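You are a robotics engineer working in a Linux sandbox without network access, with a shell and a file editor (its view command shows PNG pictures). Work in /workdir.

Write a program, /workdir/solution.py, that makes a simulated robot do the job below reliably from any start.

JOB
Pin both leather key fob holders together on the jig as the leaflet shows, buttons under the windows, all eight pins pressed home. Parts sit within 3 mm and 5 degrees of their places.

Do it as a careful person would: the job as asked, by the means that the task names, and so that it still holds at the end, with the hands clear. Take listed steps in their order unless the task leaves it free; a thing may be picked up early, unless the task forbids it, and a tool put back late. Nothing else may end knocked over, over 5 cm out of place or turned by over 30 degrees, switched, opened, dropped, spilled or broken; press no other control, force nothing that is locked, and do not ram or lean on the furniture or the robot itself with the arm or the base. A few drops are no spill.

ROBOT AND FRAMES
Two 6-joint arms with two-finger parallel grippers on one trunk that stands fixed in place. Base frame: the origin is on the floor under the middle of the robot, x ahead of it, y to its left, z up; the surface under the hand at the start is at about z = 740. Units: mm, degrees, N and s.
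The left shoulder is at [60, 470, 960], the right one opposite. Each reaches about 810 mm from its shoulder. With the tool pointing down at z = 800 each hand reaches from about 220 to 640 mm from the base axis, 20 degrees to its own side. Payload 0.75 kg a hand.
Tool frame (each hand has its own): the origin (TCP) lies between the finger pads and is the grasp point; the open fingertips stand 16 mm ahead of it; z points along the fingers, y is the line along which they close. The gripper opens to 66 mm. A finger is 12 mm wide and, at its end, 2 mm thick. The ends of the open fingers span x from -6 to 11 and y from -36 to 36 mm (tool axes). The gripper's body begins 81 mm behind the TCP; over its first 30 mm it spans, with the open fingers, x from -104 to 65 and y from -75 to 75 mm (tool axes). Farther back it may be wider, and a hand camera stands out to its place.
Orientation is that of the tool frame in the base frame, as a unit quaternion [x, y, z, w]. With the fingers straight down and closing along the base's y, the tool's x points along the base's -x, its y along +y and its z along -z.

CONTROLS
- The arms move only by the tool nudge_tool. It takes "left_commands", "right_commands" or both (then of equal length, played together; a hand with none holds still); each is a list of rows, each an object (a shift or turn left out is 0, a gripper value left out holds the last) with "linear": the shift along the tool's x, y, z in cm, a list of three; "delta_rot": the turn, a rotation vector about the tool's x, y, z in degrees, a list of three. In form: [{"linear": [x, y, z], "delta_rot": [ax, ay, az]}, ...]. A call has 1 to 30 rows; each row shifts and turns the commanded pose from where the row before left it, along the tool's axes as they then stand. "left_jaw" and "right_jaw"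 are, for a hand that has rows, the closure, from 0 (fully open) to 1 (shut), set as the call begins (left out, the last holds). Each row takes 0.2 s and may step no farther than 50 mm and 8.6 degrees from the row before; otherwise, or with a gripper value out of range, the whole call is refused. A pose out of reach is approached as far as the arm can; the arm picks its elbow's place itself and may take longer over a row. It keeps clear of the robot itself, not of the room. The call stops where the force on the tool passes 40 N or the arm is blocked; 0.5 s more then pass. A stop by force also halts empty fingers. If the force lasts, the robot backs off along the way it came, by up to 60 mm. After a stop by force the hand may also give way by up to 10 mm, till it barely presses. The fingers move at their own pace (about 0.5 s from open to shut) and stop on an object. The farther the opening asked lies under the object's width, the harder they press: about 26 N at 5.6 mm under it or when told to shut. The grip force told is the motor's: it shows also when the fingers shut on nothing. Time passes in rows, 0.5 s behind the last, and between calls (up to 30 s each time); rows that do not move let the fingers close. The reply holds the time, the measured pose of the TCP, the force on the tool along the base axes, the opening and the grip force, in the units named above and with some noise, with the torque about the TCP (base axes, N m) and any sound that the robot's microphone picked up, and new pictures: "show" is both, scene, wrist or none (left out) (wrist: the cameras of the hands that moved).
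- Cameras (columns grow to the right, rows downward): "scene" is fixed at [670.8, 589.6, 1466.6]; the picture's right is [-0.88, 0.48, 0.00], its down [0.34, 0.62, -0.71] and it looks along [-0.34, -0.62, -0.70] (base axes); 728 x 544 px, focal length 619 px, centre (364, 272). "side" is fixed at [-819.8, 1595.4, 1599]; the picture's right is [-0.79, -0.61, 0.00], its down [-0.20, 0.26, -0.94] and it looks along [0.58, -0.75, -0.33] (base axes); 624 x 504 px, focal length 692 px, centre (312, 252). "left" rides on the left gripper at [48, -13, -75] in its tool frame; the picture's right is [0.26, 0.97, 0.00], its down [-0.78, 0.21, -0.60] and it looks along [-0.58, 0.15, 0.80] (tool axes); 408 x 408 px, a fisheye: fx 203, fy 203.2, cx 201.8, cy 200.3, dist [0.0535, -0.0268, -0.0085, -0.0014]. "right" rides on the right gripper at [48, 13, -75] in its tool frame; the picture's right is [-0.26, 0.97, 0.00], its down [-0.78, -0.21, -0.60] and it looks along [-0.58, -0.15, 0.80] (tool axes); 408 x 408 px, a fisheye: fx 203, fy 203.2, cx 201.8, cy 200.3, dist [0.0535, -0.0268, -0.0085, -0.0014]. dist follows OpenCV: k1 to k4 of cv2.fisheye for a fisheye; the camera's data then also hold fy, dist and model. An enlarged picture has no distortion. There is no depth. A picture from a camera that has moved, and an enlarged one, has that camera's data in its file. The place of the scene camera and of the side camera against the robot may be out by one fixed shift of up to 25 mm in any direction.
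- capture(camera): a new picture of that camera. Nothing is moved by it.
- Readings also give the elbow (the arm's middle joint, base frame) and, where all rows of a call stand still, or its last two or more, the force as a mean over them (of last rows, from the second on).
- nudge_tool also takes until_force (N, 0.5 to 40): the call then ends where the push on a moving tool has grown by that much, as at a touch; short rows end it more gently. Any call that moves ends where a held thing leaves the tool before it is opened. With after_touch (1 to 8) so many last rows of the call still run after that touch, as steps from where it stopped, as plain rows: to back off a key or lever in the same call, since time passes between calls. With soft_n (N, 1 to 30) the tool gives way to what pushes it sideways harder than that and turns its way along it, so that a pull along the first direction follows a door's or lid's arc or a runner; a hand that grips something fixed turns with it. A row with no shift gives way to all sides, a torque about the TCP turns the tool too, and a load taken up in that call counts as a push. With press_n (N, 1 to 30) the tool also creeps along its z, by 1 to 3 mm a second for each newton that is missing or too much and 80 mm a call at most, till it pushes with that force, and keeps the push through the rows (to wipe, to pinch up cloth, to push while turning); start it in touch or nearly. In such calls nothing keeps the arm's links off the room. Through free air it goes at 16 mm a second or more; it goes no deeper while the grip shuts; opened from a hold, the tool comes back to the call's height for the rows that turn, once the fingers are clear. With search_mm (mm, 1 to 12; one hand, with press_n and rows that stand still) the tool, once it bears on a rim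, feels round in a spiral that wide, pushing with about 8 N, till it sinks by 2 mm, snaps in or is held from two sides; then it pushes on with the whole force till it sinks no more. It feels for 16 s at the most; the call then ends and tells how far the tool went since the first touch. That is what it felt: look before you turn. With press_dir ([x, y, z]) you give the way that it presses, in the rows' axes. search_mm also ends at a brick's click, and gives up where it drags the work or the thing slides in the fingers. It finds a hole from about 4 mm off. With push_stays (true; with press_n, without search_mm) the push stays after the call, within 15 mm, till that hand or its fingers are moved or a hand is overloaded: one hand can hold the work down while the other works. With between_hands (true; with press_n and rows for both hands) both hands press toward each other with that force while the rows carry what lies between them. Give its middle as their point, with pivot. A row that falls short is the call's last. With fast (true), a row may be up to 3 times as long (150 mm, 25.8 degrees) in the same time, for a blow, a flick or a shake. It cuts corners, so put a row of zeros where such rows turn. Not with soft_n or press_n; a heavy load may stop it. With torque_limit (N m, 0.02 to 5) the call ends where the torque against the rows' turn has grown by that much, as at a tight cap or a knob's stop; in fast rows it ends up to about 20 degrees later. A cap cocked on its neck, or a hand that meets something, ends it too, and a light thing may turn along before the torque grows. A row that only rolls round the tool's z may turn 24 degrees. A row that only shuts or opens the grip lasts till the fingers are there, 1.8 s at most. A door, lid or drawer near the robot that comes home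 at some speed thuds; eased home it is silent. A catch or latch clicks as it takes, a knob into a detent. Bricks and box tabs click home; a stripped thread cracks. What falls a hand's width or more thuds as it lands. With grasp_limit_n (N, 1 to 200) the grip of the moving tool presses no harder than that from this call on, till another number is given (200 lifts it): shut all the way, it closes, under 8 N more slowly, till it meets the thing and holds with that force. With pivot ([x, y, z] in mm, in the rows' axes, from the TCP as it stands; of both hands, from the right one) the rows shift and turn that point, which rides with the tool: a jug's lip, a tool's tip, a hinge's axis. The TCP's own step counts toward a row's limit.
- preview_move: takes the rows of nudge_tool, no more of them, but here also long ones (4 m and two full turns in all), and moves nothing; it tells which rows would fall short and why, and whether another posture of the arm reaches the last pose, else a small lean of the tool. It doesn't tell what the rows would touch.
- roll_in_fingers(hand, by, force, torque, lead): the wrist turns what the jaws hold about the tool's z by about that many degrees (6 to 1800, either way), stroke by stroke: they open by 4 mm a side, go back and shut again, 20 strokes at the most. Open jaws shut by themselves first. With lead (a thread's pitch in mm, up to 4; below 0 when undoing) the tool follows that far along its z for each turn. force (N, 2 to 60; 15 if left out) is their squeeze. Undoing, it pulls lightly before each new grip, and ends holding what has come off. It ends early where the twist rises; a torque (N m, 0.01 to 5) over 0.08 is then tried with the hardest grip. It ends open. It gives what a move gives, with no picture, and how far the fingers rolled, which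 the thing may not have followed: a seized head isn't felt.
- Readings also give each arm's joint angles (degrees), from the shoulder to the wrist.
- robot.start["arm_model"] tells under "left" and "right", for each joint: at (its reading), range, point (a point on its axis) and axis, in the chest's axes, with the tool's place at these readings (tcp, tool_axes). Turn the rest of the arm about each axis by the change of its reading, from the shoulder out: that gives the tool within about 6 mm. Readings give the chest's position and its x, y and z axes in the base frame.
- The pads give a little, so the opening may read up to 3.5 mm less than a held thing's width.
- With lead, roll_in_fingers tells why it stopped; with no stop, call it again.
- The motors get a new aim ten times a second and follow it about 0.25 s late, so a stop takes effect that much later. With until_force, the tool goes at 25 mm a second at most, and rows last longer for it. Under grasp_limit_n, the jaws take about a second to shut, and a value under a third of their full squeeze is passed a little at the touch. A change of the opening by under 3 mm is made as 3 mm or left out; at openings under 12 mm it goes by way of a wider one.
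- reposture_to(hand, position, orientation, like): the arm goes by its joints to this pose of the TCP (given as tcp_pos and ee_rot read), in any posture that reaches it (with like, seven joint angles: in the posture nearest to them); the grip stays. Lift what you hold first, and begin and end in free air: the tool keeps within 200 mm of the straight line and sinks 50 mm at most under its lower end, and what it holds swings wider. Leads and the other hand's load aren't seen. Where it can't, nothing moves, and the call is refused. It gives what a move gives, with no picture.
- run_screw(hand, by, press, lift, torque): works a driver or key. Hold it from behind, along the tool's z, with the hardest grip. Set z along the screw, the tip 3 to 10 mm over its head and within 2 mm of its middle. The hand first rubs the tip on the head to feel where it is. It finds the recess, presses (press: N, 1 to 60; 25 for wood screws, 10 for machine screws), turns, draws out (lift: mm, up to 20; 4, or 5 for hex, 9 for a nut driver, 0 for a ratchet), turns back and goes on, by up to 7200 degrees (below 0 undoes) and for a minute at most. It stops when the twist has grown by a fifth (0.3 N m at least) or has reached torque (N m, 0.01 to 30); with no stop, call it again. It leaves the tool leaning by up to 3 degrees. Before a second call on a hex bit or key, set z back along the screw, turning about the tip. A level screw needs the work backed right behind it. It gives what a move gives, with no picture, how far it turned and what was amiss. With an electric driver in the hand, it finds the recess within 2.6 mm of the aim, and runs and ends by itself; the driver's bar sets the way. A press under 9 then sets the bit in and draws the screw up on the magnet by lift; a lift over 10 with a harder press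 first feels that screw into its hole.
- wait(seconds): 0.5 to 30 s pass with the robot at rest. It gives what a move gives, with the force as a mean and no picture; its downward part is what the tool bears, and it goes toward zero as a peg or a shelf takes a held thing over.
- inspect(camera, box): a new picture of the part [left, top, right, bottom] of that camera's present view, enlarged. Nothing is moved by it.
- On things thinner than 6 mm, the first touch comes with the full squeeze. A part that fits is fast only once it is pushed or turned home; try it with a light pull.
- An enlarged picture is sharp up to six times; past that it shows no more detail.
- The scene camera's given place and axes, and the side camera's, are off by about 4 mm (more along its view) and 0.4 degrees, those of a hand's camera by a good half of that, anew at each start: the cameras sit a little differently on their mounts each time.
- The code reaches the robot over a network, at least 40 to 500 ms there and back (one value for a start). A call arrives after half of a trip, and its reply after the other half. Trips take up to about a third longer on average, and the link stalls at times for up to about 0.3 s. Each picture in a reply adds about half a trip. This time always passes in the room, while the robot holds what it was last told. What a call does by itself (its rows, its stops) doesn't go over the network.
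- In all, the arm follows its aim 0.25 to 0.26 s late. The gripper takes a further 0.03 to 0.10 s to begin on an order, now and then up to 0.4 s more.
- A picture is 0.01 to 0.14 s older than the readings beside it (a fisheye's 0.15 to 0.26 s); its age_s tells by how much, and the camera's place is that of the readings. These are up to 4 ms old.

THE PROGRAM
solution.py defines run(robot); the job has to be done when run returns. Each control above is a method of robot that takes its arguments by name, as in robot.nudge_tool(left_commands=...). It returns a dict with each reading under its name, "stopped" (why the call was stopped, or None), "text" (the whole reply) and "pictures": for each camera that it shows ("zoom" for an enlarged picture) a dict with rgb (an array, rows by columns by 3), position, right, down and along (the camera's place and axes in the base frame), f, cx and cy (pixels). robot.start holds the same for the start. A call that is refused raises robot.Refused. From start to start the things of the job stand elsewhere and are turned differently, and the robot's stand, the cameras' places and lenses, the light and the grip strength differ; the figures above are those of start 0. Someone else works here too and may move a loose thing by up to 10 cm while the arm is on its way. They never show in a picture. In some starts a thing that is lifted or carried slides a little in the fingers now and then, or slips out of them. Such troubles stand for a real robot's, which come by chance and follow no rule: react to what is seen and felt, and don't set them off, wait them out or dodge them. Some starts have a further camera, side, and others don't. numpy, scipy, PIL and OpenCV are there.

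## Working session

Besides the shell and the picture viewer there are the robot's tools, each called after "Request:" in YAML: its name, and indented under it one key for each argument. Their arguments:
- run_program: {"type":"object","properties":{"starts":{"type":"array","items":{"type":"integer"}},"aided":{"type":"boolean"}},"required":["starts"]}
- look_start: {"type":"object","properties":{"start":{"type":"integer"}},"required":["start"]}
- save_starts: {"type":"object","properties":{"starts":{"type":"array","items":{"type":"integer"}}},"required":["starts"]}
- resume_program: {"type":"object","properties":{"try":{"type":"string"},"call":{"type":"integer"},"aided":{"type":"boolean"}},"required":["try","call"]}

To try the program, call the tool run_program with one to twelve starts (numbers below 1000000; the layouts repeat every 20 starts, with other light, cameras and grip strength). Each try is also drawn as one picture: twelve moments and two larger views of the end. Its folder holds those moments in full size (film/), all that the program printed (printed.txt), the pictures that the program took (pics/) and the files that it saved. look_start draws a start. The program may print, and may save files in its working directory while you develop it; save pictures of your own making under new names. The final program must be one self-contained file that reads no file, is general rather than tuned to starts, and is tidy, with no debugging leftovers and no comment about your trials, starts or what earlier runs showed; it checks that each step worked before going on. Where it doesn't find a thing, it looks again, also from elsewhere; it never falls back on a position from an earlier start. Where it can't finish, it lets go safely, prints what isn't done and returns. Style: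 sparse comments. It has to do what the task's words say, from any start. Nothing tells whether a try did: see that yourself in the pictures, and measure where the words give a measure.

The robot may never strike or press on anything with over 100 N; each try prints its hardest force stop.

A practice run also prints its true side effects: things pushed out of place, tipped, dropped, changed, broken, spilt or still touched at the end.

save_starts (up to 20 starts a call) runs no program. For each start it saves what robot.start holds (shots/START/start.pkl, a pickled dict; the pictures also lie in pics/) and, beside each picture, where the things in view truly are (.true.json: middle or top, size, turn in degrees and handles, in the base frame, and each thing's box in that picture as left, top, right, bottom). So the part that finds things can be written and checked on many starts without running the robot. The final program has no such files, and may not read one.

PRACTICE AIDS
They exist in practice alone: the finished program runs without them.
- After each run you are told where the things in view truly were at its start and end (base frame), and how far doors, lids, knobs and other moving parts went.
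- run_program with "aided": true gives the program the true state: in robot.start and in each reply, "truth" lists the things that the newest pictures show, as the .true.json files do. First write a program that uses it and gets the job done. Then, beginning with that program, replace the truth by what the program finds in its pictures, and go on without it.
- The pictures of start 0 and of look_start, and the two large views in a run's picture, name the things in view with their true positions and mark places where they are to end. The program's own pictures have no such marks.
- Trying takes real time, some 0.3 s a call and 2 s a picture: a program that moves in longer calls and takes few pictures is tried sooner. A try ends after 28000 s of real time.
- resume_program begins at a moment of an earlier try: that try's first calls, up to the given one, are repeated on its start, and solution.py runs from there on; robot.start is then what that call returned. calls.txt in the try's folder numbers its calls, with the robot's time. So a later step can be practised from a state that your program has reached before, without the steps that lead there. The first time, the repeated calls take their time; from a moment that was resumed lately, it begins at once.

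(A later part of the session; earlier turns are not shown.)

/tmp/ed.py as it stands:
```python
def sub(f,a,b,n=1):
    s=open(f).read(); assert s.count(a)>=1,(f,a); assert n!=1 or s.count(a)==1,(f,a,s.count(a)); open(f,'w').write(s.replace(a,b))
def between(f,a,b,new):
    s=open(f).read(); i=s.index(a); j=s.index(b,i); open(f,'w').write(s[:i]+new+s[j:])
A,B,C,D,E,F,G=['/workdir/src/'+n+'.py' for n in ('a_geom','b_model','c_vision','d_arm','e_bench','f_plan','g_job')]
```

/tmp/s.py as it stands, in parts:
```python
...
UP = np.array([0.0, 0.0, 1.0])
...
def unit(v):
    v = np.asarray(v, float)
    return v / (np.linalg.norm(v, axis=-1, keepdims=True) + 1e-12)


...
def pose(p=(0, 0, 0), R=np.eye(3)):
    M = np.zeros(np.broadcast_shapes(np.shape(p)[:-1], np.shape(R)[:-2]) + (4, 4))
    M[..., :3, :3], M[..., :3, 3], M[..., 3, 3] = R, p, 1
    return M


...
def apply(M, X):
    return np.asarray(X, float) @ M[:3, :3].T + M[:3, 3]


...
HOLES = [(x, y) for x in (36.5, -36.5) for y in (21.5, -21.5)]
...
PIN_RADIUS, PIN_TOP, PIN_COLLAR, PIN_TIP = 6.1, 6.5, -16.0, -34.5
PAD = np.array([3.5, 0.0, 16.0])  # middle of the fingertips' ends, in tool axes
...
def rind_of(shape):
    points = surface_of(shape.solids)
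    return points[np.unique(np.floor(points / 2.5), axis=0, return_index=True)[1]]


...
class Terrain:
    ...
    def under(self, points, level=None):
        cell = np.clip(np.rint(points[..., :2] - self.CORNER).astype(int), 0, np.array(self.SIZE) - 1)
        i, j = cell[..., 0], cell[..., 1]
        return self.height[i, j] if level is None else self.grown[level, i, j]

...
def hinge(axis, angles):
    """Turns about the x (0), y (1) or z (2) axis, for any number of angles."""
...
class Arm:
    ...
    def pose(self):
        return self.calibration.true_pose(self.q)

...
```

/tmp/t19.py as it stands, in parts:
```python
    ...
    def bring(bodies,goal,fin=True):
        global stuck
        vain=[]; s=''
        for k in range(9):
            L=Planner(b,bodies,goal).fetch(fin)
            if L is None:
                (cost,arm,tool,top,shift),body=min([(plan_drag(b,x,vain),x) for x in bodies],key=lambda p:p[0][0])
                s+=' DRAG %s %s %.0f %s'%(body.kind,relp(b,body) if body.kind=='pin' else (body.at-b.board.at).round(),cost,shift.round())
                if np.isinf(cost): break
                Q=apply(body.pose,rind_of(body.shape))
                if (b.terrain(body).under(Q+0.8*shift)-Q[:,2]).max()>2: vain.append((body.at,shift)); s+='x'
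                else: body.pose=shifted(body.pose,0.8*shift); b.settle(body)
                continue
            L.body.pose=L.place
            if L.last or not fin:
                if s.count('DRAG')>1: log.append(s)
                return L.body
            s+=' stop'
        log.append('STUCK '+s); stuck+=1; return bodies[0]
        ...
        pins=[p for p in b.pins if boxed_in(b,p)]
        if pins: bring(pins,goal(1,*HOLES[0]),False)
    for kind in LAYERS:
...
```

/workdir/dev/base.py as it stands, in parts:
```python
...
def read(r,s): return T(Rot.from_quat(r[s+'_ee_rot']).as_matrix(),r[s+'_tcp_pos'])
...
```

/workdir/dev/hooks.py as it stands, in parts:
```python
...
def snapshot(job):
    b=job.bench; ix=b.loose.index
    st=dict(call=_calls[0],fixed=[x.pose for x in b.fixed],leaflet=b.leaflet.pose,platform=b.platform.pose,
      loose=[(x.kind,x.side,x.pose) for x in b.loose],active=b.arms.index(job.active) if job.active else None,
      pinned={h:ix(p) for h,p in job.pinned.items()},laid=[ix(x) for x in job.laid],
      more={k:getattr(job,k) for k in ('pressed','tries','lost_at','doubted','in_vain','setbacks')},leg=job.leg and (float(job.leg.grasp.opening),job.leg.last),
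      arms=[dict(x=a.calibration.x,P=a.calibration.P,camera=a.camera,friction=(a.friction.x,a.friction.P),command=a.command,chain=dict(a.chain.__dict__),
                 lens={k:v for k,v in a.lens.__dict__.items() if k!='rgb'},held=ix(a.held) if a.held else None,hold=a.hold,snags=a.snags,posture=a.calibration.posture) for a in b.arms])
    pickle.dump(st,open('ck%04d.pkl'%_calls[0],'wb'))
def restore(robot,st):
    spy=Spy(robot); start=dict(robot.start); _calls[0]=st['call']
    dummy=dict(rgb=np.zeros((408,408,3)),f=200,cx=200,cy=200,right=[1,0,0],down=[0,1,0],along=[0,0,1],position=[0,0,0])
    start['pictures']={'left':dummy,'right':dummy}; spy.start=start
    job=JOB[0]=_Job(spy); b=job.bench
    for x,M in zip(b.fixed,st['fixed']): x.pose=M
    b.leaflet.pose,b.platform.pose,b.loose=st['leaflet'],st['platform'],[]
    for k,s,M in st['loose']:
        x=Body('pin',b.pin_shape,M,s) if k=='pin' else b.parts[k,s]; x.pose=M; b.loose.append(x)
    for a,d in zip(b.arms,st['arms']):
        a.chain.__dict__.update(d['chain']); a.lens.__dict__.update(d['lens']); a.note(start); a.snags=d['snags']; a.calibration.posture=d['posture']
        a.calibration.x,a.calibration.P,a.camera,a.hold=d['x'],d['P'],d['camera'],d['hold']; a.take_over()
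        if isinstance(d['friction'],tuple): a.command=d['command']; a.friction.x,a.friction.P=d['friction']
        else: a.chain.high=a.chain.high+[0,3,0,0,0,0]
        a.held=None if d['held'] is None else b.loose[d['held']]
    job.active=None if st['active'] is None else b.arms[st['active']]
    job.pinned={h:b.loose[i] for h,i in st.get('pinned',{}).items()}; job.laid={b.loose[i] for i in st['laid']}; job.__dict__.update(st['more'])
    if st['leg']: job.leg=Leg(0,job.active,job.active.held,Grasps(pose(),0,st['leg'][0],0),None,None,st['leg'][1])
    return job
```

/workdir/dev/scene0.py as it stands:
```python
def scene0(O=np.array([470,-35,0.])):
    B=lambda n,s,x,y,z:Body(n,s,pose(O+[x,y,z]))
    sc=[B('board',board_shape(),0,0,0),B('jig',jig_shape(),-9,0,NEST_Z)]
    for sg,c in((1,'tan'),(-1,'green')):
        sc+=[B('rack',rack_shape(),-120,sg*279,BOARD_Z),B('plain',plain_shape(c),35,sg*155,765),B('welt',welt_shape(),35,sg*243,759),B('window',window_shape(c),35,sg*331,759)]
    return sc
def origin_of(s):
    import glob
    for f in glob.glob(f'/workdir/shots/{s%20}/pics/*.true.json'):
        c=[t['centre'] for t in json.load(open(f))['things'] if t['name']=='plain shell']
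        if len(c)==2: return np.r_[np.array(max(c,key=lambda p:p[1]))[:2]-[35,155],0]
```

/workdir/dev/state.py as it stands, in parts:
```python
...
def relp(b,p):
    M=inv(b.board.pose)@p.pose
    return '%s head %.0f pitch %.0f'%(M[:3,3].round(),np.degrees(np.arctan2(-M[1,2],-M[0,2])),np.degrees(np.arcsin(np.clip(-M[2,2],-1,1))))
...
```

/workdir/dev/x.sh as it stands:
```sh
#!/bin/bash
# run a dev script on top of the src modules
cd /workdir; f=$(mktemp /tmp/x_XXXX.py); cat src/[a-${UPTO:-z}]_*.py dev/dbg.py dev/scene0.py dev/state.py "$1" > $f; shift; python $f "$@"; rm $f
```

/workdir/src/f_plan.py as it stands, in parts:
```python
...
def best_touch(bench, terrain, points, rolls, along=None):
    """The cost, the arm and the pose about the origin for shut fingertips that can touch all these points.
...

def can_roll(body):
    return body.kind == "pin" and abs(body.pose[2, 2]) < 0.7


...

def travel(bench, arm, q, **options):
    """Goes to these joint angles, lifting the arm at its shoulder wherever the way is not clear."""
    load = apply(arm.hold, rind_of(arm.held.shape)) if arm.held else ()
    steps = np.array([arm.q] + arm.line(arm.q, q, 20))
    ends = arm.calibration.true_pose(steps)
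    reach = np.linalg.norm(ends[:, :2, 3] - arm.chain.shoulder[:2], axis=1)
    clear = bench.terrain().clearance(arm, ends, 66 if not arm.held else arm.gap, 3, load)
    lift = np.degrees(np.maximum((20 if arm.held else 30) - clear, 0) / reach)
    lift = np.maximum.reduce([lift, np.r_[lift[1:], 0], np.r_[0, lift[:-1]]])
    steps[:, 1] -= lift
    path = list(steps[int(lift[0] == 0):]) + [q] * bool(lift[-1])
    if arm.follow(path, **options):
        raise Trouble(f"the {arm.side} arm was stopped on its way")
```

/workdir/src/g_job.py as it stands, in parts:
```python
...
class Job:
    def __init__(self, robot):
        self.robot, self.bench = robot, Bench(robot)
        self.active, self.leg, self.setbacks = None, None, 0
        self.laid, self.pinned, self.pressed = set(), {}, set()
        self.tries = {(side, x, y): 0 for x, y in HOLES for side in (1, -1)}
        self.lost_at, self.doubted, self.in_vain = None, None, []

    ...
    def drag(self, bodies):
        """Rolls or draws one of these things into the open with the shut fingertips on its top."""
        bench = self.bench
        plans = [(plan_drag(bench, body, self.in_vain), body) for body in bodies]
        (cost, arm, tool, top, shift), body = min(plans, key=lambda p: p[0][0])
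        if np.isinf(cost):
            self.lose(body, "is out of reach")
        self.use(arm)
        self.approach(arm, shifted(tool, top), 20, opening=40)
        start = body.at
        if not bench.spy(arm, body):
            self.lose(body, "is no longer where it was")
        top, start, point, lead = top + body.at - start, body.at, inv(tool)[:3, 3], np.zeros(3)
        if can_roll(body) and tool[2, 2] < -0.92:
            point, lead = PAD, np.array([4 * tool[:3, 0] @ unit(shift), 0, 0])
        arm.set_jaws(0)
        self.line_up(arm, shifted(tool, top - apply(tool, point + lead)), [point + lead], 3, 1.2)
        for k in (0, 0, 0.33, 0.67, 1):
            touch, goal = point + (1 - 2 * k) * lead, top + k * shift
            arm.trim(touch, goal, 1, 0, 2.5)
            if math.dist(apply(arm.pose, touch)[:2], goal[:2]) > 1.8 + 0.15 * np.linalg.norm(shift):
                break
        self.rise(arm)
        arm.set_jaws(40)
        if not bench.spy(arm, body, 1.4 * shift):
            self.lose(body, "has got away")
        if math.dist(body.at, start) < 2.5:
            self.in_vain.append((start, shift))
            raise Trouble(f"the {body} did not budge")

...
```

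View /tmp/a.png

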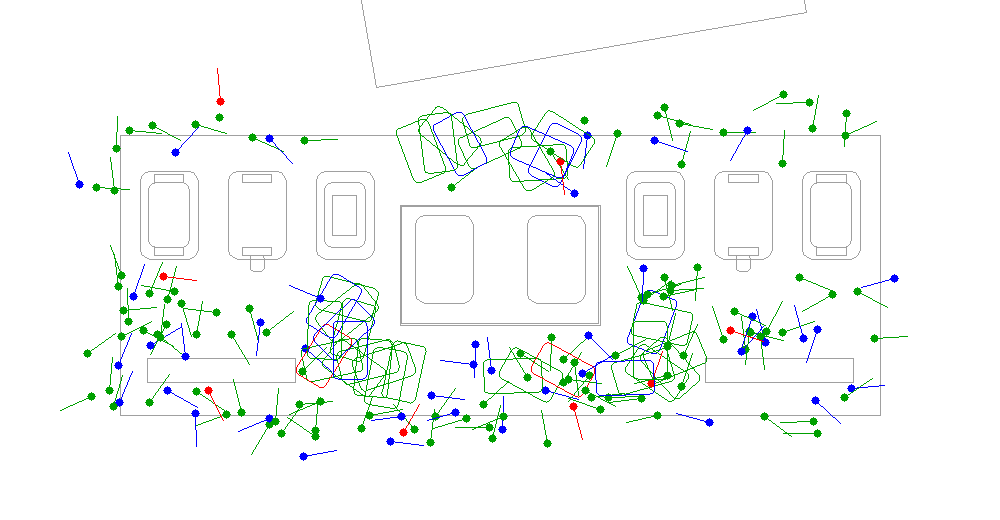

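```bash
cd /workdir; python - <<'X'
exec(open('/tmp/ed.py').read())
between(F,'def can_roll','def travel','''def rolling_way(body):
    """The level direction in which a lying pin rolls; None for anything else."""
    return unit(np.cross(body.pose[:3, 2], UP)) if body.kind == "pin" and abs(body.pose[2, 2]) < 0.7 else None


def plan_drag(bench, body, earlier):
    """How a fingertip on a hemmed-in thing can roll or draw it into the open: cost, arm, tool, start and shift."""
    terrain, rind, across = bench.terrain(body), apply(body.pose, rind_of(body.shape)), rolling_way(body)
    knob = apply(body.pose, [-10 * (body.kind == "remote"), 0, 0])
    if across is None:
        top = rind[np.argmax(rind[:, 2] - 0.15 * np.linalg.norm(rind[:, :2] - knob[:2], axis=1))]
        shifts = 28 * hinge(2, np.arange(0.0, 360, 30))[:, :, 0]
    else:
        top, shifts = knob + PIN_RADIUS * UP, [k * s for k in (1, -1) for s in (8 * across, 24 * np.cross(across, UP))]
    options, floor = [], rind[:, 2].min()
    for shift in shifts:
        way = unit(shift)
        blocked = max((terrain.under(rind + k * shift) - rind[:, 2]).max() for k in (0.3, 0.5, 0.8))
        near = [terrain.under(knob + k * way, level) - floor for k in (14, 25) for level in (4, 5, 6, 7)]
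        far = min(math.dist((knob + 25 * way)[:2], arm.chain.shoulder[:2]) for arm in bench.arms) - 600
        tried = sum(math.dist(at, body.at) < 5 and way @ unit(went) > 0.8 for at, went in earlier)
        worth = 4 * np.clip(blocked - 1, 0, 8) + np.minimum(np.abs(near), 25).mean() + (max(far, 0) / 20) ** 2
        options.append((worth + 8 * tried + way[0] / 2, shift))
    found = []
    for worth, shift in sorted(options, key=lambda o: o[0])[:4]:
        ends = (-0.5, 1.5) if np.linalg.norm(shift) < 10 else (0, 1)
        cost, arm, tool = best_touch(bench, terrain, [top + k * shift for k in ends], (0, 90, 180, 270), across)
        found.append((cost + worth, arm, tool, top, shift))
    return min(found, key=lambda f: f[0])


''')
sub(G,'''        if can_roll(body) and tool[2, 2] < -0.92:
            point, lead = PAD, np.array([4 * tool[:3, 0] @ unit(shift), 0, 0])
''','''        if rolling_way(body) is not None and abs(tool[:3, 0] @ rolling_way(body)) > 0.9:
            point[0], lead[0] = PAD[0], 4 * round(tool[:3, 0] @ unit(shift))  # it rolls along the fingertips' ends
        self.drags.append((start, shift))
''')
sub(G,'''            self.in_vain.append((start, shift))
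''','')
sub(G,'self.in_vain','self.drags',2)
X
sed -i "s/'in_vain',/'drags',/" dev/hooks.py
python - <<'X'
import re
for f in ('/workdir/dev/hooks.py','/workdir/dev/state.py'):
    s=open(f).read(); s=s.replace("job.__dict__.update(st['more'])","job.__dict__.update(st['more']); job.__dict__.pop('in_vain',0)"); open(f,'w').write(s)
s=open('/tmp/t19.py').read()
s=s.replace("if (b.terrain(body).under(Q+0.8*shift)-Q[:,2]).max()>2: vain.append((body.at,shift)); s+='x'","vain.append((body.at,shift))\n                if (b.terrain(body).under(Q+0.8*shift)-Q[:,2]).max()>2: s+='x'")
s=s.replace("for k in range(9):","for k in range(14):").replace("l[:420]","l[:700]").replace("if pins: bring(pins,goal(1,*HOLES[0]),False)","if pins and not stuck: bring(pins,goal(1,*HOLES[0]),False)")
s=s.replace("' DRAG %s %s %.0f %s'%(body.kind,relp(b,body) if body.kind=='pin' else (body.at-b.board.at).round(),cost,shift.round())","' DRAG %s %s %.0f'%(body.kind if s else relp(b,body),(body.at-b.board.at)[:2].round(),cost)")
open('/tmp/t19.py','w').write(s)
X
(timeout 570 dev/x.sh /tmp/t19.py 1 40 > /tmp/o1 2>&1 &  timeout 570 dev/x.sh /tmp/t19.py 2 40 > /tmp/o2 2>&1; wait); cat /tmp/o1 /tmp/o2 | grep -c stuck;  cat /tmp/o1 /tmp/o2 | grep -B1 "DRAG\|STUCK\|Error"
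```

```text
80
14 [520. -85.] stuck 0 15s
       DRAG [ 56.  53. 758.] head 87 pitch -0 [56. 53.] 44 DRAG pin [55. 34.] 35 DRAG pin [54. 15.] 26 DRAG pin [53. -4.] 29 DRAG pin [ 52. -23.] 26 DRAG pin [53. -4.] 32 DRAG pin [54. 15.] 28 DRAG pin [60. 15.] 21 DRAG pin [59. -4.] 18 DRAG pin [ 58. -24.] 22 DRAG pin [59. -4.] 22
--
17 [520. -35.] stuck 1 28s
      STUCK  DRAG [ 52. -77. 758.] head -86 pitch -0 [ 52. -77.] 35 DRAG pin [ 51. -58.] 28 DRAG pin [ 52. -77.] 43 DRAG pin [ 51. -58.] 36 DRAG pin [69. 34.] 44 DRAG pin [80. 18.] 37 DRAG pin [75. 14.] 35 DRAG pin [69. 11.] 33 DRAG pin [80. -5.] 30 DRAG pin [75. -9.] 28 DRAG pin [ 85. -25.] 22 DRAG pin [ 80. -29.] 24 DRAG pin [ 75. -32.] 22 DRAG pin [ 85. -48.] 19
       DRAG [ 80. -52. 758.] head 124 pitch -0 [ 80. -52.] 25 DRAG pin [ 91. -68.] 20 stop
--
13 [570. -35.] stuck 1 9s
      STUCK  DRAG [103.  36. 761.] head -180 pitch -90 [103.  36.] inf
--
13 [570. -35.] stuck 1 9s
      STUCK  DRAG [ 93.  54. 761.] head -180 pitch -90 [93. 54.] inf
--
16 [520. -35.] stuck 0 13s
       DRAG [ 73.  48. 758.] head -100 pitch -0 [73. 48.] 36 DRAG pin [76. 67.] 30
--
13 [570. -35.] stuck 0 11s
       DRAG [ 133. -155.  746.] head -77 pitch -0 [ 133. -155.] 38 DRAG pin [ 127. -156.] 39 DRAG pin [ 131. -175.] 33 DRAG pin [ 125. -177.] 33 DRAG pin [ 130. -195.] 31 DRAG pin [ 123. -197.] 31 DRAG pin [ 128. -215.] 28 DRAG pin [ 132. -234.] 25 stop
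```

```bash
cd /workdir && ls src dev && wc -l src/*.py && cat dev/mk.sh && awk 'length > 120 {print FILENAME": "FNR": "length}' src/*.py; cat src/*.py > /tmp/s.py; python dev/lint.py /tmp/s.py
```

```text
dev:
armsim.py
ba.py
base.py
cam.py
dbg.py
e_all.py
e_desc.py
e_flat.py
e_id.py
e_lag.py
e_lag2.py
e_move.py
e_move2.py
e_move3.py
e_noise.py
e_pin.py
e_pin2.py
e_press.py
e_spare.py
e_stiff.py
e_survey.py
fitfinger.py
fitpin.py
fitrem.py
hooks.py
kin.py
lib0.py
lint.py
mk.sh
mont.py
ortho.txt
plot.py
res.sh
scat.py
scene0.py
state.py
x.sh

src:
a_geom.py
b_model.py
c_vision.py
d_arm.py
e_bench.py
f_plan.py
g_job.py
   111 src/a_geom.py
   309 src/b_model.py
   275 src/c_vision.py
   349 src/d_arm.py
   285 src/e_bench.py
   286 src/f_plan.py
   487 src/g_job.py
  2102 total
#!/bin/bash
# build solution.py from the src modules plus an experiment
cd /workdir; cat src/[a-${UPTO:-z}]_*.py "$@" > solution.py; python -c "import ast;ast.parse(open('solution.py').read())"
src/b_model.py: 269: 130
src/c_vision.py: 136: 127
src/d_arm.py: 280: 121
src/d_arm.py: 309: 125
src/e_bench.py: 36: 123
src/e_bench.py: 73: 130
src/e_bench.py: 231: 126
src/f_plan.py: 164: 124
src/f_plan.py: 189: 123
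src/f_plan.py: 224: 129
src/g_job.py: 50: 124
src/g_job.py: 78: 123
src/g_job.py: 378: 121
src/g_job.py: 432: 122
unused param ys box
unused param zs box
unused local M slide
unused param without terrain
unused param skip look
unused local view confirm
unused local name genexpr
unused param last lambda
unused param last lambda
unused local ways way_out
unused local floor plan_drag
unused local start rise
unused param left lambda
unused local nest check_stack
unused param left lambda
unused globals {'run'}
unused attrs ['__getitem__', '__init__', '__len__', '__str__']
foreign attrs ['Refused', 'T', 'all', 'any', 'append', 'argmax', 'argmin', 'as_matrix', 'as_rotvec', 'astype', 'capture', 'cholesky', 'clear', 'copy', 'default_rng', 'discard', 'equations', 'flat', 'from_matrix', 'from_quat', 'get', 'index', 'inspect', 'inv', 'items', 'join', 'keys', 'magnitude', 'max', 'mean', 'min', 'norm', 'nudge_tool', 'permutation', 'pop', 'ravel', 'reduce', 'remove', 'reshape', 'round', 'simplices', 'solve', 'standard_normal', 'start', 'sum', 'svd', 'tolist', 'update', 'values', 'wait']
long [380, 556, 975, 1004, 1080, 1117, 1275, 1493, 1518, 1553, 1665, 1693, 1993, 2047]
```

```bash
cd /workdir && cat src/a_geom.py src/b_model.py
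```

```text
"""Pins two leather key fob holders together on their jig.

Millimetres and degrees throughout. The arms' readings are only a first guess: every grasp and
every placing is steered by fitting a 3D model of the kit to the hand cameras' pictures.
"""
import copy
import functools
import math
import re

import cv2
import numpy as np
from scipy.spatial import ConvexHull
from scipy.spatial.transform import Rotation

UP = np.array([0.0, 0.0, 1.0])


# ---------------------------------------------------------------- geometry

def unit(v):
    v = np.asarray(v, float)
    return v / (np.linalg.norm(v, axis=-1, keepdims=True) + 1e-12)


def turn(v):
    return cv2.Rodrigues(np.radians(np.asarray(v, float)))[0]


def turn_of(R):
    return np.degrees(Rotation.from_matrix(R).as_rotvec())


def rot_y(a):
    c, s = math.cos(math.radians(a)), math.sin(math.radians(a))
    return np.array([[c, 0, s], [0, 1, 0], [-s, 0, c]])


def rot_z(a):
    c, s = math.cos(math.radians(a)), math.sin(math.radians(a))
    return np.array([[c, -s, 0], [s, c, 0], [0, 0, 1]])


def pose(p=(0, 0, 0), R=np.eye(3)):
    M = np.zeros(np.broadcast_shapes(np.shape(p)[:-1], np.shape(R)[:-2]) + (4, 4))
    M[..., :3, :3], M[..., :3, 3], M[..., 3, 3] = R, p, 1
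    return M


def inv(M):
    return pose(-M[:3, :3].T @ M[:3, 3], M[:3, :3].T)


def apply(M, X):
    return np.asarray(X, float) @ M[:3, :3].T + M[:3, 3]


def shifted(M, d):
    return pose(M[..., :3, 3] + d, M[..., :3, :3])


def twist(x, centre):
    """The motion that turns by x[3:] about centre and shifts by x[:3]."""
    R = turn(x[3:])
    return pose(centre + x[:3] - R @ centre, R)


def gap_between(A, B):
    """Shift and turn that lead from pose A to pose B, in base axes."""
    return np.r_[B[:3, 3] - A[:3, 3], turn_of(B[:3, :3] @ A[:3, :3].T)]


def yaw_of(M):
    return math.degrees(math.atan2(M[1, 0], M[0, 0]))


def lean_of(M):
    return math.degrees(math.acos(np.clip(M[2, 2], -1, 1)))


def frame_along(z):
    z = unit(z)
    x = unit(np.cross(UP, z)) if abs(z[2]) < 0.99 else unit(np.cross([0, 1, 0], z))
    return np.column_stack([x, np.cross(z, x), z])


def outline(a, b, r, z, centre=(0, 0), n=6):
    """A rounded rectangle of half sizes a and b, anticlockwise."""
    pts = []
    for k, (sx, sy) in enumerate(((1, 1), (-1, 1), (-1, -1), (1, -1))):
        for t in (np.linspace(0, 90, n + 1) if r > 0 else [45]):
            t = math.radians(t + 90 * k)
            pts.append([centre[0] + sx * (a - r) + r * math.cos(t), centre[1] + sy * (b - r) + r * math.sin(t), z])
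    pts = np.array(pts)
    return pts[np.linalg.norm(pts - np.roll(pts, 1, 0), axis=1) > 1e-6]


def ring(r, z, centre=(0, 0), n=24):
    t = np.arange(n) * 2 * np.pi / n
    return np.column_stack([centre[0] + r * np.cos(t), centre[1] + r * np.sin(t), np.full(n, float(z))])


def along_loop(loop, step):
    """Evenly spaced points on a closed line, and its direction at each."""
    seg = np.roll(loop, -1, 0) - loop
    length = np.linalg.norm(seg, axis=1)
    ends = np.r_[0, np.cumsum(length)]
    n = max(8, int(round(ends[-1] / step)))
    s = (np.arange(n) + 0.5) * ends[-1] / n
    i = np.searchsorted(ends, s) - 1
    return loop[i] + seg[i] * ((s - ends[i]) / length[i])[:, None], unit(seg[i])


# ---------------------------------------------------------------- the kit's shapes

# Colours as a share of the board's.
COLOURS = {
    "board": (1, 1, 1), "table": (.5, .6, .52), "wood": (.78, .6, .42), "ply": (.7, .55, .35),
    "nest": (.7, .72, .77), "label": (.33, .4, .55), "tan": (1, .76, .49), "green": (.28, .41, .31),
    "brown": (.6, .42, .33), "rack": (.97, .72, .48), "black": (.2, .2, .2), "blue": (.26, .33, .5),
    "red": (1.15, .4, .3), "white": (1.25, 1.25, 1.25), "brass": (.8, .6, .24), "steel": (.85, .85, .85),
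    "finger": (.15, .15, .15), "paper": (1.35, 1.3, 1.2)}
LOG_COLOUR = {name: np.log(c) for name, c in COLOURS.items()}

TABLE_Z, BOARD_Z, NEST_Z, NEST_Y = 740.0, 752.0, 784.0, 56.0
BOARD_X, BOARD_Y = (-165.0, 115.0), 380.0
HOLES = [(x, y) for x in (36.5, -36.5) for y in (21.5, -21.5)]
FLANGE, WELT = 2.5, 5.0
LAYERS = {"plain shell": 1.2, "remote": 6.8, "welt": 3.4, "window shell": 8.7}
LEATHER = {1: "tan", -1: "green"}
REMOTE = {1: "black", -1: "blue"}
PIN_RADIUS, PIN_TOP, PIN_COLLAR, PIN_TIP = 6.1, 6.5, -16.0, -34.5
PAD = np.array([3.5, 0.0, 16.0])  # middle of the fingertips' ends, in tool axes


def planes_of(points):
    eq = ConvexHull(points).equations
    eq = eq[np.unique(np.round(eq, 3) + 0.0, axis=0, return_index=True)[1]]
    return eq[:, :3], -eq[:, 3]


def prism(a, b, r, z0, z1, centre=(0, 0)):
    return np.vstack([outline(a, b, r, z0, centre, 3), outline(a, b, r, z1, centre, 3)])


class Solid:
    """A convex piece, perhaps with a convex pocket. A smooth one is seen by its silhouette."""

    def __init__(self, points, colour, pocket=None, smooth=False):
        self.points, self.colour, self.smooth = np.array(points, float), colour, smooth
        self.normals, self.offsets = planes_of(self.points)
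        self.pocket = None if pocket is None else planes_of(pocket)
        self.centre = (self.points.min(0) + self.points.max(0)) / 2
        self.radius = np.linalg.norm(self.points - self.centre, axis=1).max()

    def hit(self, origin, rays):
        """Distance along each ray to this solid (inf for a miss) and the normal there."""
        near, far, face, _ = clip_rays(self.normals, self.offsets, origin, rays)
        normal = self.normals[face]
        if self.pocket is not None:
            p_near, p_far, _, p_face = clip_rays(*self.pocket, origin, rays)
            inside = (p_near < near) & (p_far > near)
            near = np.where(inside, p_far, near)
            normal = np.where(inside[:, None], -self.pocket[0][p_face], normal)
        return np.where((near < far) & (near > 0), near, np.inf), normal


def clip_rays(normals, offsets, origin, rays):
    slope = rays @ normals.T
    slope[np.abs(slope) < 1e-9] = 1e-9
    t = (offsets - normals @ origin) / slope
    entering, leaving = np.where(slope < 0, t, -np.inf), np.where(slope > 0, t, np.inf)
    i, j, rows = entering.argmax(1), leaving.argmin(1), np.arange(len(rays))
    return entering[rows, i], leaving[rows, j], i, j


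class Shape:
    """Solids, and the lines on them that show as edges. A line with an ink encloses a flat mark.

    The bulk, where given, is what the hands keep off in place of the solids.
    """

    def __init__(self):
        self.solids, self.lines, self.bulk = [], [], None

    def add(self, solid):
        self.solids.append(solid)
        return self

    def line(self, loop, ink=None, step=1.0):
        points, directions = along_loop(loop, step)
        self.lines.append((points, directions, ink, np.linalg.norm(np.ptp(loop, axis=0))))
        return self

    def block(self, a, b, r, z0, z1, colour, centre=(0, 0), pocket=None, foot=True, step=1.0):
        cut = None if pocket is None else prism(*pocket[:3], pocket[3], z1 + 1, centre)
        self.add(Solid(prism(a, b, r, z0, z1, centre), colour, cut))
        self.line(outline(a, b, r, z1, centre), step=step)
        if foot:
            self.line(outline(a, b, r, z0, centre), step=step)
        if pocket is not None:
            self.line(outline(*pocket[:3], z1, centre), step=step)
        return self

    def holes(self, places, z, colour, r=1.6):
        for place in places:
            self.line(ring(r, z, place), LOG_COLOUR[colour] - 0.8, 0.5)
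        return self


def platform_shape():
    return Shape().add(Solid(box((-300, 205), (-620, 620), (TABLE_Z, 845)), "finger"))


def board_shape():
    middle, half = sum(BOARD_X) / 2, (BOARD_X[1] - BOARD_X[0]) / 2
    s = Shape().add(Solid(prism(700, 900, 0, TABLE_Z - 20, TABLE_Z), "table"))
    s.block(half, BOARD_Y, 0, BOARD_Z - 0.3, BOARD_Z, "board", (middle, 0), foot=False, step=3)
    s.bulk = s.solids[1:]
    return s.add(Solid(prism(half, BOARD_Y, 0, TABLE_Z, BOARD_Z - 0.3, (middle, 0)), "ply"))


def rack_shape():
    s = Shape().block(12, 74, 0, 0, 21.2, "rack", foot=False, step=2)
    return s.holes([(0, y) for y in (-57, -19, 19, 57)], 21.2, "rack", 1.7)


def rests_shape():
    """The blocks that the leather parts lie on at first."""
    s = Shape()
    for k in (1, -1):
        s.block(20, 12, 0, BOARD_Z, 759, "rack", (35, 155.3 * k), foot=False, step=2)
        for x, y in ((-1.5, 243.3), (71.5, 243.3), (-1.5, 331.3), (71.5, 331.3)):
            s.block(4, 14.7, 0, BOARD_Z, 759, "rack", (x, y * k), foot=False, step=2)
    return s


def jig_shape():
    """Its origin lies between the nests, level with their tops."""
    s = Shape().block(60, 100, 0, -31, -27.5, "black", (-6, 0), step=2)
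    s.add(Solid(np.vstack([prism(58.6, 98.6, 0, -27.5, -16, (-6, 0)), outline(57, 97, 0, -14.2, (-6, 0))]),
                "wood", smooth=True))
    s.line(outline(5.2, 18.4, 0, -13.7, (-56, 0)), LOG_COLOUR["label"])
    for y in (NEST_Y, -NEST_Y):
        s.block(44, 29, 10, -14, 0, "nest", (0, y), (32.8, 21.3, 8, -6.5))
        s.holes([(hx, y + hy) for hx, hy in HOLES], 0, "nest", 1.5)
    return s


def plain_shape(colour):
    s = Shape().block(44, 29, 10, 0, FLANGE, colour, pocket=(29.7, 18.2, 7, -3.3))
    boss = np.vstack([prism(32.25, 20.75, 8, -4.5, 0), outline(30.75, 19.25, 7, -6, n=3)])
    s.add(Solid(boss, colour, prism(29.7, 18.2, 7, -3.3, 1)))
    return s.holes(HOLES, FLANGE, colour)


def welt_shape():
    s = Shape().block(44, 29, 10, 0, WELT, "brown", pocket=(29.7, 18.2, 7, -1))
    s.block(8, 7, 3, 0, WELT, "brown", (-48, 0)).holes(HOLES, WELT, "brown")
    s.bulk = s.solids + [Solid(prism(13, 13, 13, 1, WELT, (-64, 0)), "steel")]
    return s


def window_shape(colour):
    s = Shape().block(44, 29, 10, 0, FLANGE, colour).holes(HOLES, FLANGE, colour)
    dome = np.vstack([prism(32.25, 20.75, 8, FLANGE, 10), outline(30.25, 18.75, 7, 12, n=3)])
    s.add(Solid(dome, colour, prism(8.1, 13, 4, 0, 13, (14.8, 0))))
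    return s.line(outline(8.1, 13, 4, 11.7, (14.8, 0)))


def remote_shape(colour):
    body = [outline(22.1 + 6.9 * math.cos(t), 10.5 + 6.9 * math.cos(t), 0.7 + 6.9 * math.cos(t),
                    side * (2 + 6.9 * math.sin(t)), n=5)
            for side in (1, -1) for t in np.radians(np.linspace(0, 90, 6))]
    s = Shape().add(Solid(np.vstack(body), colour, smooth=True))
    for y, ink in ((5.67, "red"), (-5.67, "white")):
        s.line(outline(5.05, 4.6, 2.4, 9.6, (14.6, y)), LOG_COLOUR[ink], 0.7)
    return s


def pin_shape():
    """Its z runs from the tip to the head, its origin is the middle of the head."""
    s = Shape()
    head = [(5.15, PIN_TOP), (6, 5.5), (PIN_RADIUS, 4.5), (PIN_RADIUS, -4.8), (5.7, -5.8), (2.8, -7.7)]
    for colour, profile in (("brass", head), ("brass", [(2.75, -7.7), (2.75, -11.9)]),
                            ("brass", [(2.75, -11.9), (3.85, -13.7), (3.85, PIN_COLLAR)]),
                            ("steel", [(1.12, PIN_COLLAR), (1.12, -29.7), (0.12, PIN_TIP)])):
        s.add(Solid(np.vstack([ring(r, z, n=20) for r, z in profile]), colour, smooth=True))
    return s


def leaflet_shape():
    """Its origin is the middle of its lower edge."""
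    lean = pose(R=rot_y(30))
    s = Shape().add(Solid(apply(lean, box((0, 2), (-218, 218), (0, 291))), "paper"))
    s.line(apply(lean, [[0, -218, 0], [0, 218, 0], [0, 218, 291], [0, -218, 291]]), step=4)
    s.bulk = [Solid(apply(lean, box((-14, 2), (-235, 235), (-10, 310))), "paper")]
    return s


def box(xs, ys, zs):
    return np.array([[x, y, z] for x in xs for y in ys for z in zs], float)


def finger_shape(side):
    """In tool axes, for shut jaws; the first solid is the wedge that grips."""
    def section(back):
        return box((PAD[0] + 5 + 0.2 * back, PAD[0] - 5 - 0.35 * back),
                   (side * (0.1 * back - 0.13), side * (1.5 + 0.455 * back)), [PAD[2] - back])
    s = Shape().add(Solid(np.vstack([section(0), section(62)]), "finger", smooth=True))
    knuckle = [[20 + 11.5 * math.cos(t), side * y, -53 + 11.5 * math.sin(t)] for t in np.arange(10) * np.pi / 5
               for y in (7, 34)]
    return s.add(Solid(np.vstack([knuckle, box((-29, 27), (side * 6, side * 34), (-48, -80))]), "finger"))


def palm_shape(side):
    s = Shape().add(Solid(box((-24, 27), (-77, 77), (-78, -104)), "finger"))
    s.add(Solid(box((-35, 35), (-35, 35), (-104, -230)), "finger"))
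    s.add(Solid([[x, y, z] for y in (-28, 28) for x, z in ((-107, -96), (-122, -124), (-80, -146), (-20, -130),
                                                           (-20, -100))], "finger"))
    return s.add(Solid(box((27, 64), (-13 * side - 13, -13 * side + 13), (-70, -100)), "finger"))


class Body:
    def __init__(self, kind, shape, place, side=0):
        self.kind, self.shape, self.pose, self.side = kind, shape, place, side

    def __str__(self):
        return f"{self.shape.solids[0].colour} {self.kind}"

    @property
    def at(self):
        return self.pose[:3, 3]


def corners_of(body, margin=0.0):
    points = np.vstack([solid.points for solid in body.shape.solids])
    return apply(body.pose, box(*zip(points.min(0) - margin, points.max(0) + margin)))


def surface_of(solids, step=1.5):
    points = []
    for solid in solids:
        for corner in solid.points[ConvexHull(solid.points).simplices]:
            n = int(np.ptp(corner, axis=0).max() / step) + 1
            a, b = np.triu_indices(n + 1)
            points.append(np.column_stack([a, b - a, n - b]) / n @ corner)
    return np.vstack(points)


# ---------------------------------------------------------------- keeping clear

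MARGINS = np.array([1, 2, 3, 5, 8, 12, 18, 26])


@functools.lru_cache(None)
def rind_of(shape):
    points = surface_of(shape.solids)
    return points[np.unique(np.floor(points / 2.5), axis=0, return_index=True)[1]]


@functools.lru_cache(None)
def skin_of(shape):
    """Points over a part of the hand, closer together near the fingertips, each with its margin's number."""
    points = surface_of(shape.solids)
    level = np.searchsorted(MARGINS, np.minimum(0.4 + 0.06 * np.linalg.norm(points - PAD, axis=1), 8))
    cells = np.column_stack([np.floor(points / (1.2 + 1.3 * MARGINS[level])[:, None]), level])
    order = np.argsort(-np.linalg.norm(points - points.mean(0), axis=1))
    keep = order[np.unique(cells[order], axis=0, return_index=True)[1]]
    return points[keep], level[keep]


@functools.lru_cache(200)
def relief_of(solid, place):
    """The cells of the terrain that a solid may cover, and its height over each."""
    M = np.reshape(place, (4, 4))
    corners = apply(M, solid.points)[:, :2] - Terrain.CORNER
    low, high = np.clip([corners.min(0), corners.max(0) + 2], 0, Terrain.SIZE).astype(int)
    cells, sky = np.s_[low[0]:high[0], low[1]:high[1]], M[:3, 3] + 1e6 * UP
    rays = np.vstack([np.mgrid[cells].reshape(2, -1) + (Terrain.CORNER - sky[:2])[:, None], np.full(np.prod(high - low), -1e6)]).T
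    depth = solid.hit(apply(inv(M), sky), rays @ M[:3, :3] / 1e6)[0]
    return cells, (sky[2] - depth).reshape(high - low)


class Terrain:
    """The height of whatever stands at each place, as it is and grown by a range of margins."""
    CORNER, SIZE = np.array([0, -700]), (900, 1400)

    def __init__(self, bodies):
        self.height = np.full(self.SIZE, TABLE_Z, np.float32)
        for body in bodies:
            for solid in body.shape.bulk or body.shape.solids:
                cells, height = relief_of(solid, tuple(body.pose.flat))
                self.height[cells] = np.maximum(self.height[cells], height)

    def grown(self):
        maps = [self.height]
        for step in np.diff(MARGINS, prepend=0):
            maps.append(cv2.dilate(maps[-1], cv2.getStructuringElement(cv2.MORPH_ELLIPSE, (2 * step + 1,) * 2)))
        return np.array(maps[1:])

    def under(self, points, level=None):
        cell = np.clip(np.rint(points[..., :2] - self.CORNER).astype(int), 0, np.array(self.SIZE) - 1)
        i, j = cell[..., 0], cell[..., 1]
        return self.height[i, j] if level is None else self.grown[level, i, j]

    def clearance(self, arm, T, opening, wider=0, load=()):
        """How far the hand at each pose may sink before it comes within its margins of something."""
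        parts = [skin_of(body.shape) for body in arm.fingers + [arm.palm]]
        parts.append((np.reshape(load, (-1, 3)), np.full(len(load), 2)))
        points, level = (np.concatenate(a) for a in zip(*parts))
        spread = np.repeat([f.side / 2 for f in arm.fingers] + [0, 0], [len(part[0]) for part in parts])
        opening, gaps = np.broadcast_to(opening, len(T)), [np.zeros(0)]
        for k in range(0, len(T), 200):
            M = T[k:k + 200]
            X = points @ np.swapaxes(M[:, :3, :3], 1, 2) + M[:, None, :3, 3]
            X += np.outer(opening[k:k + 200], spread)[..., None] * M[:, None, :3, 1]
            gaps.append((X[..., 2] - self.under(X, np.minimum(level + wider, 7)) - 0.6 * MARGINS[level]).min(1))
        return np.concatenate(gaps)
```

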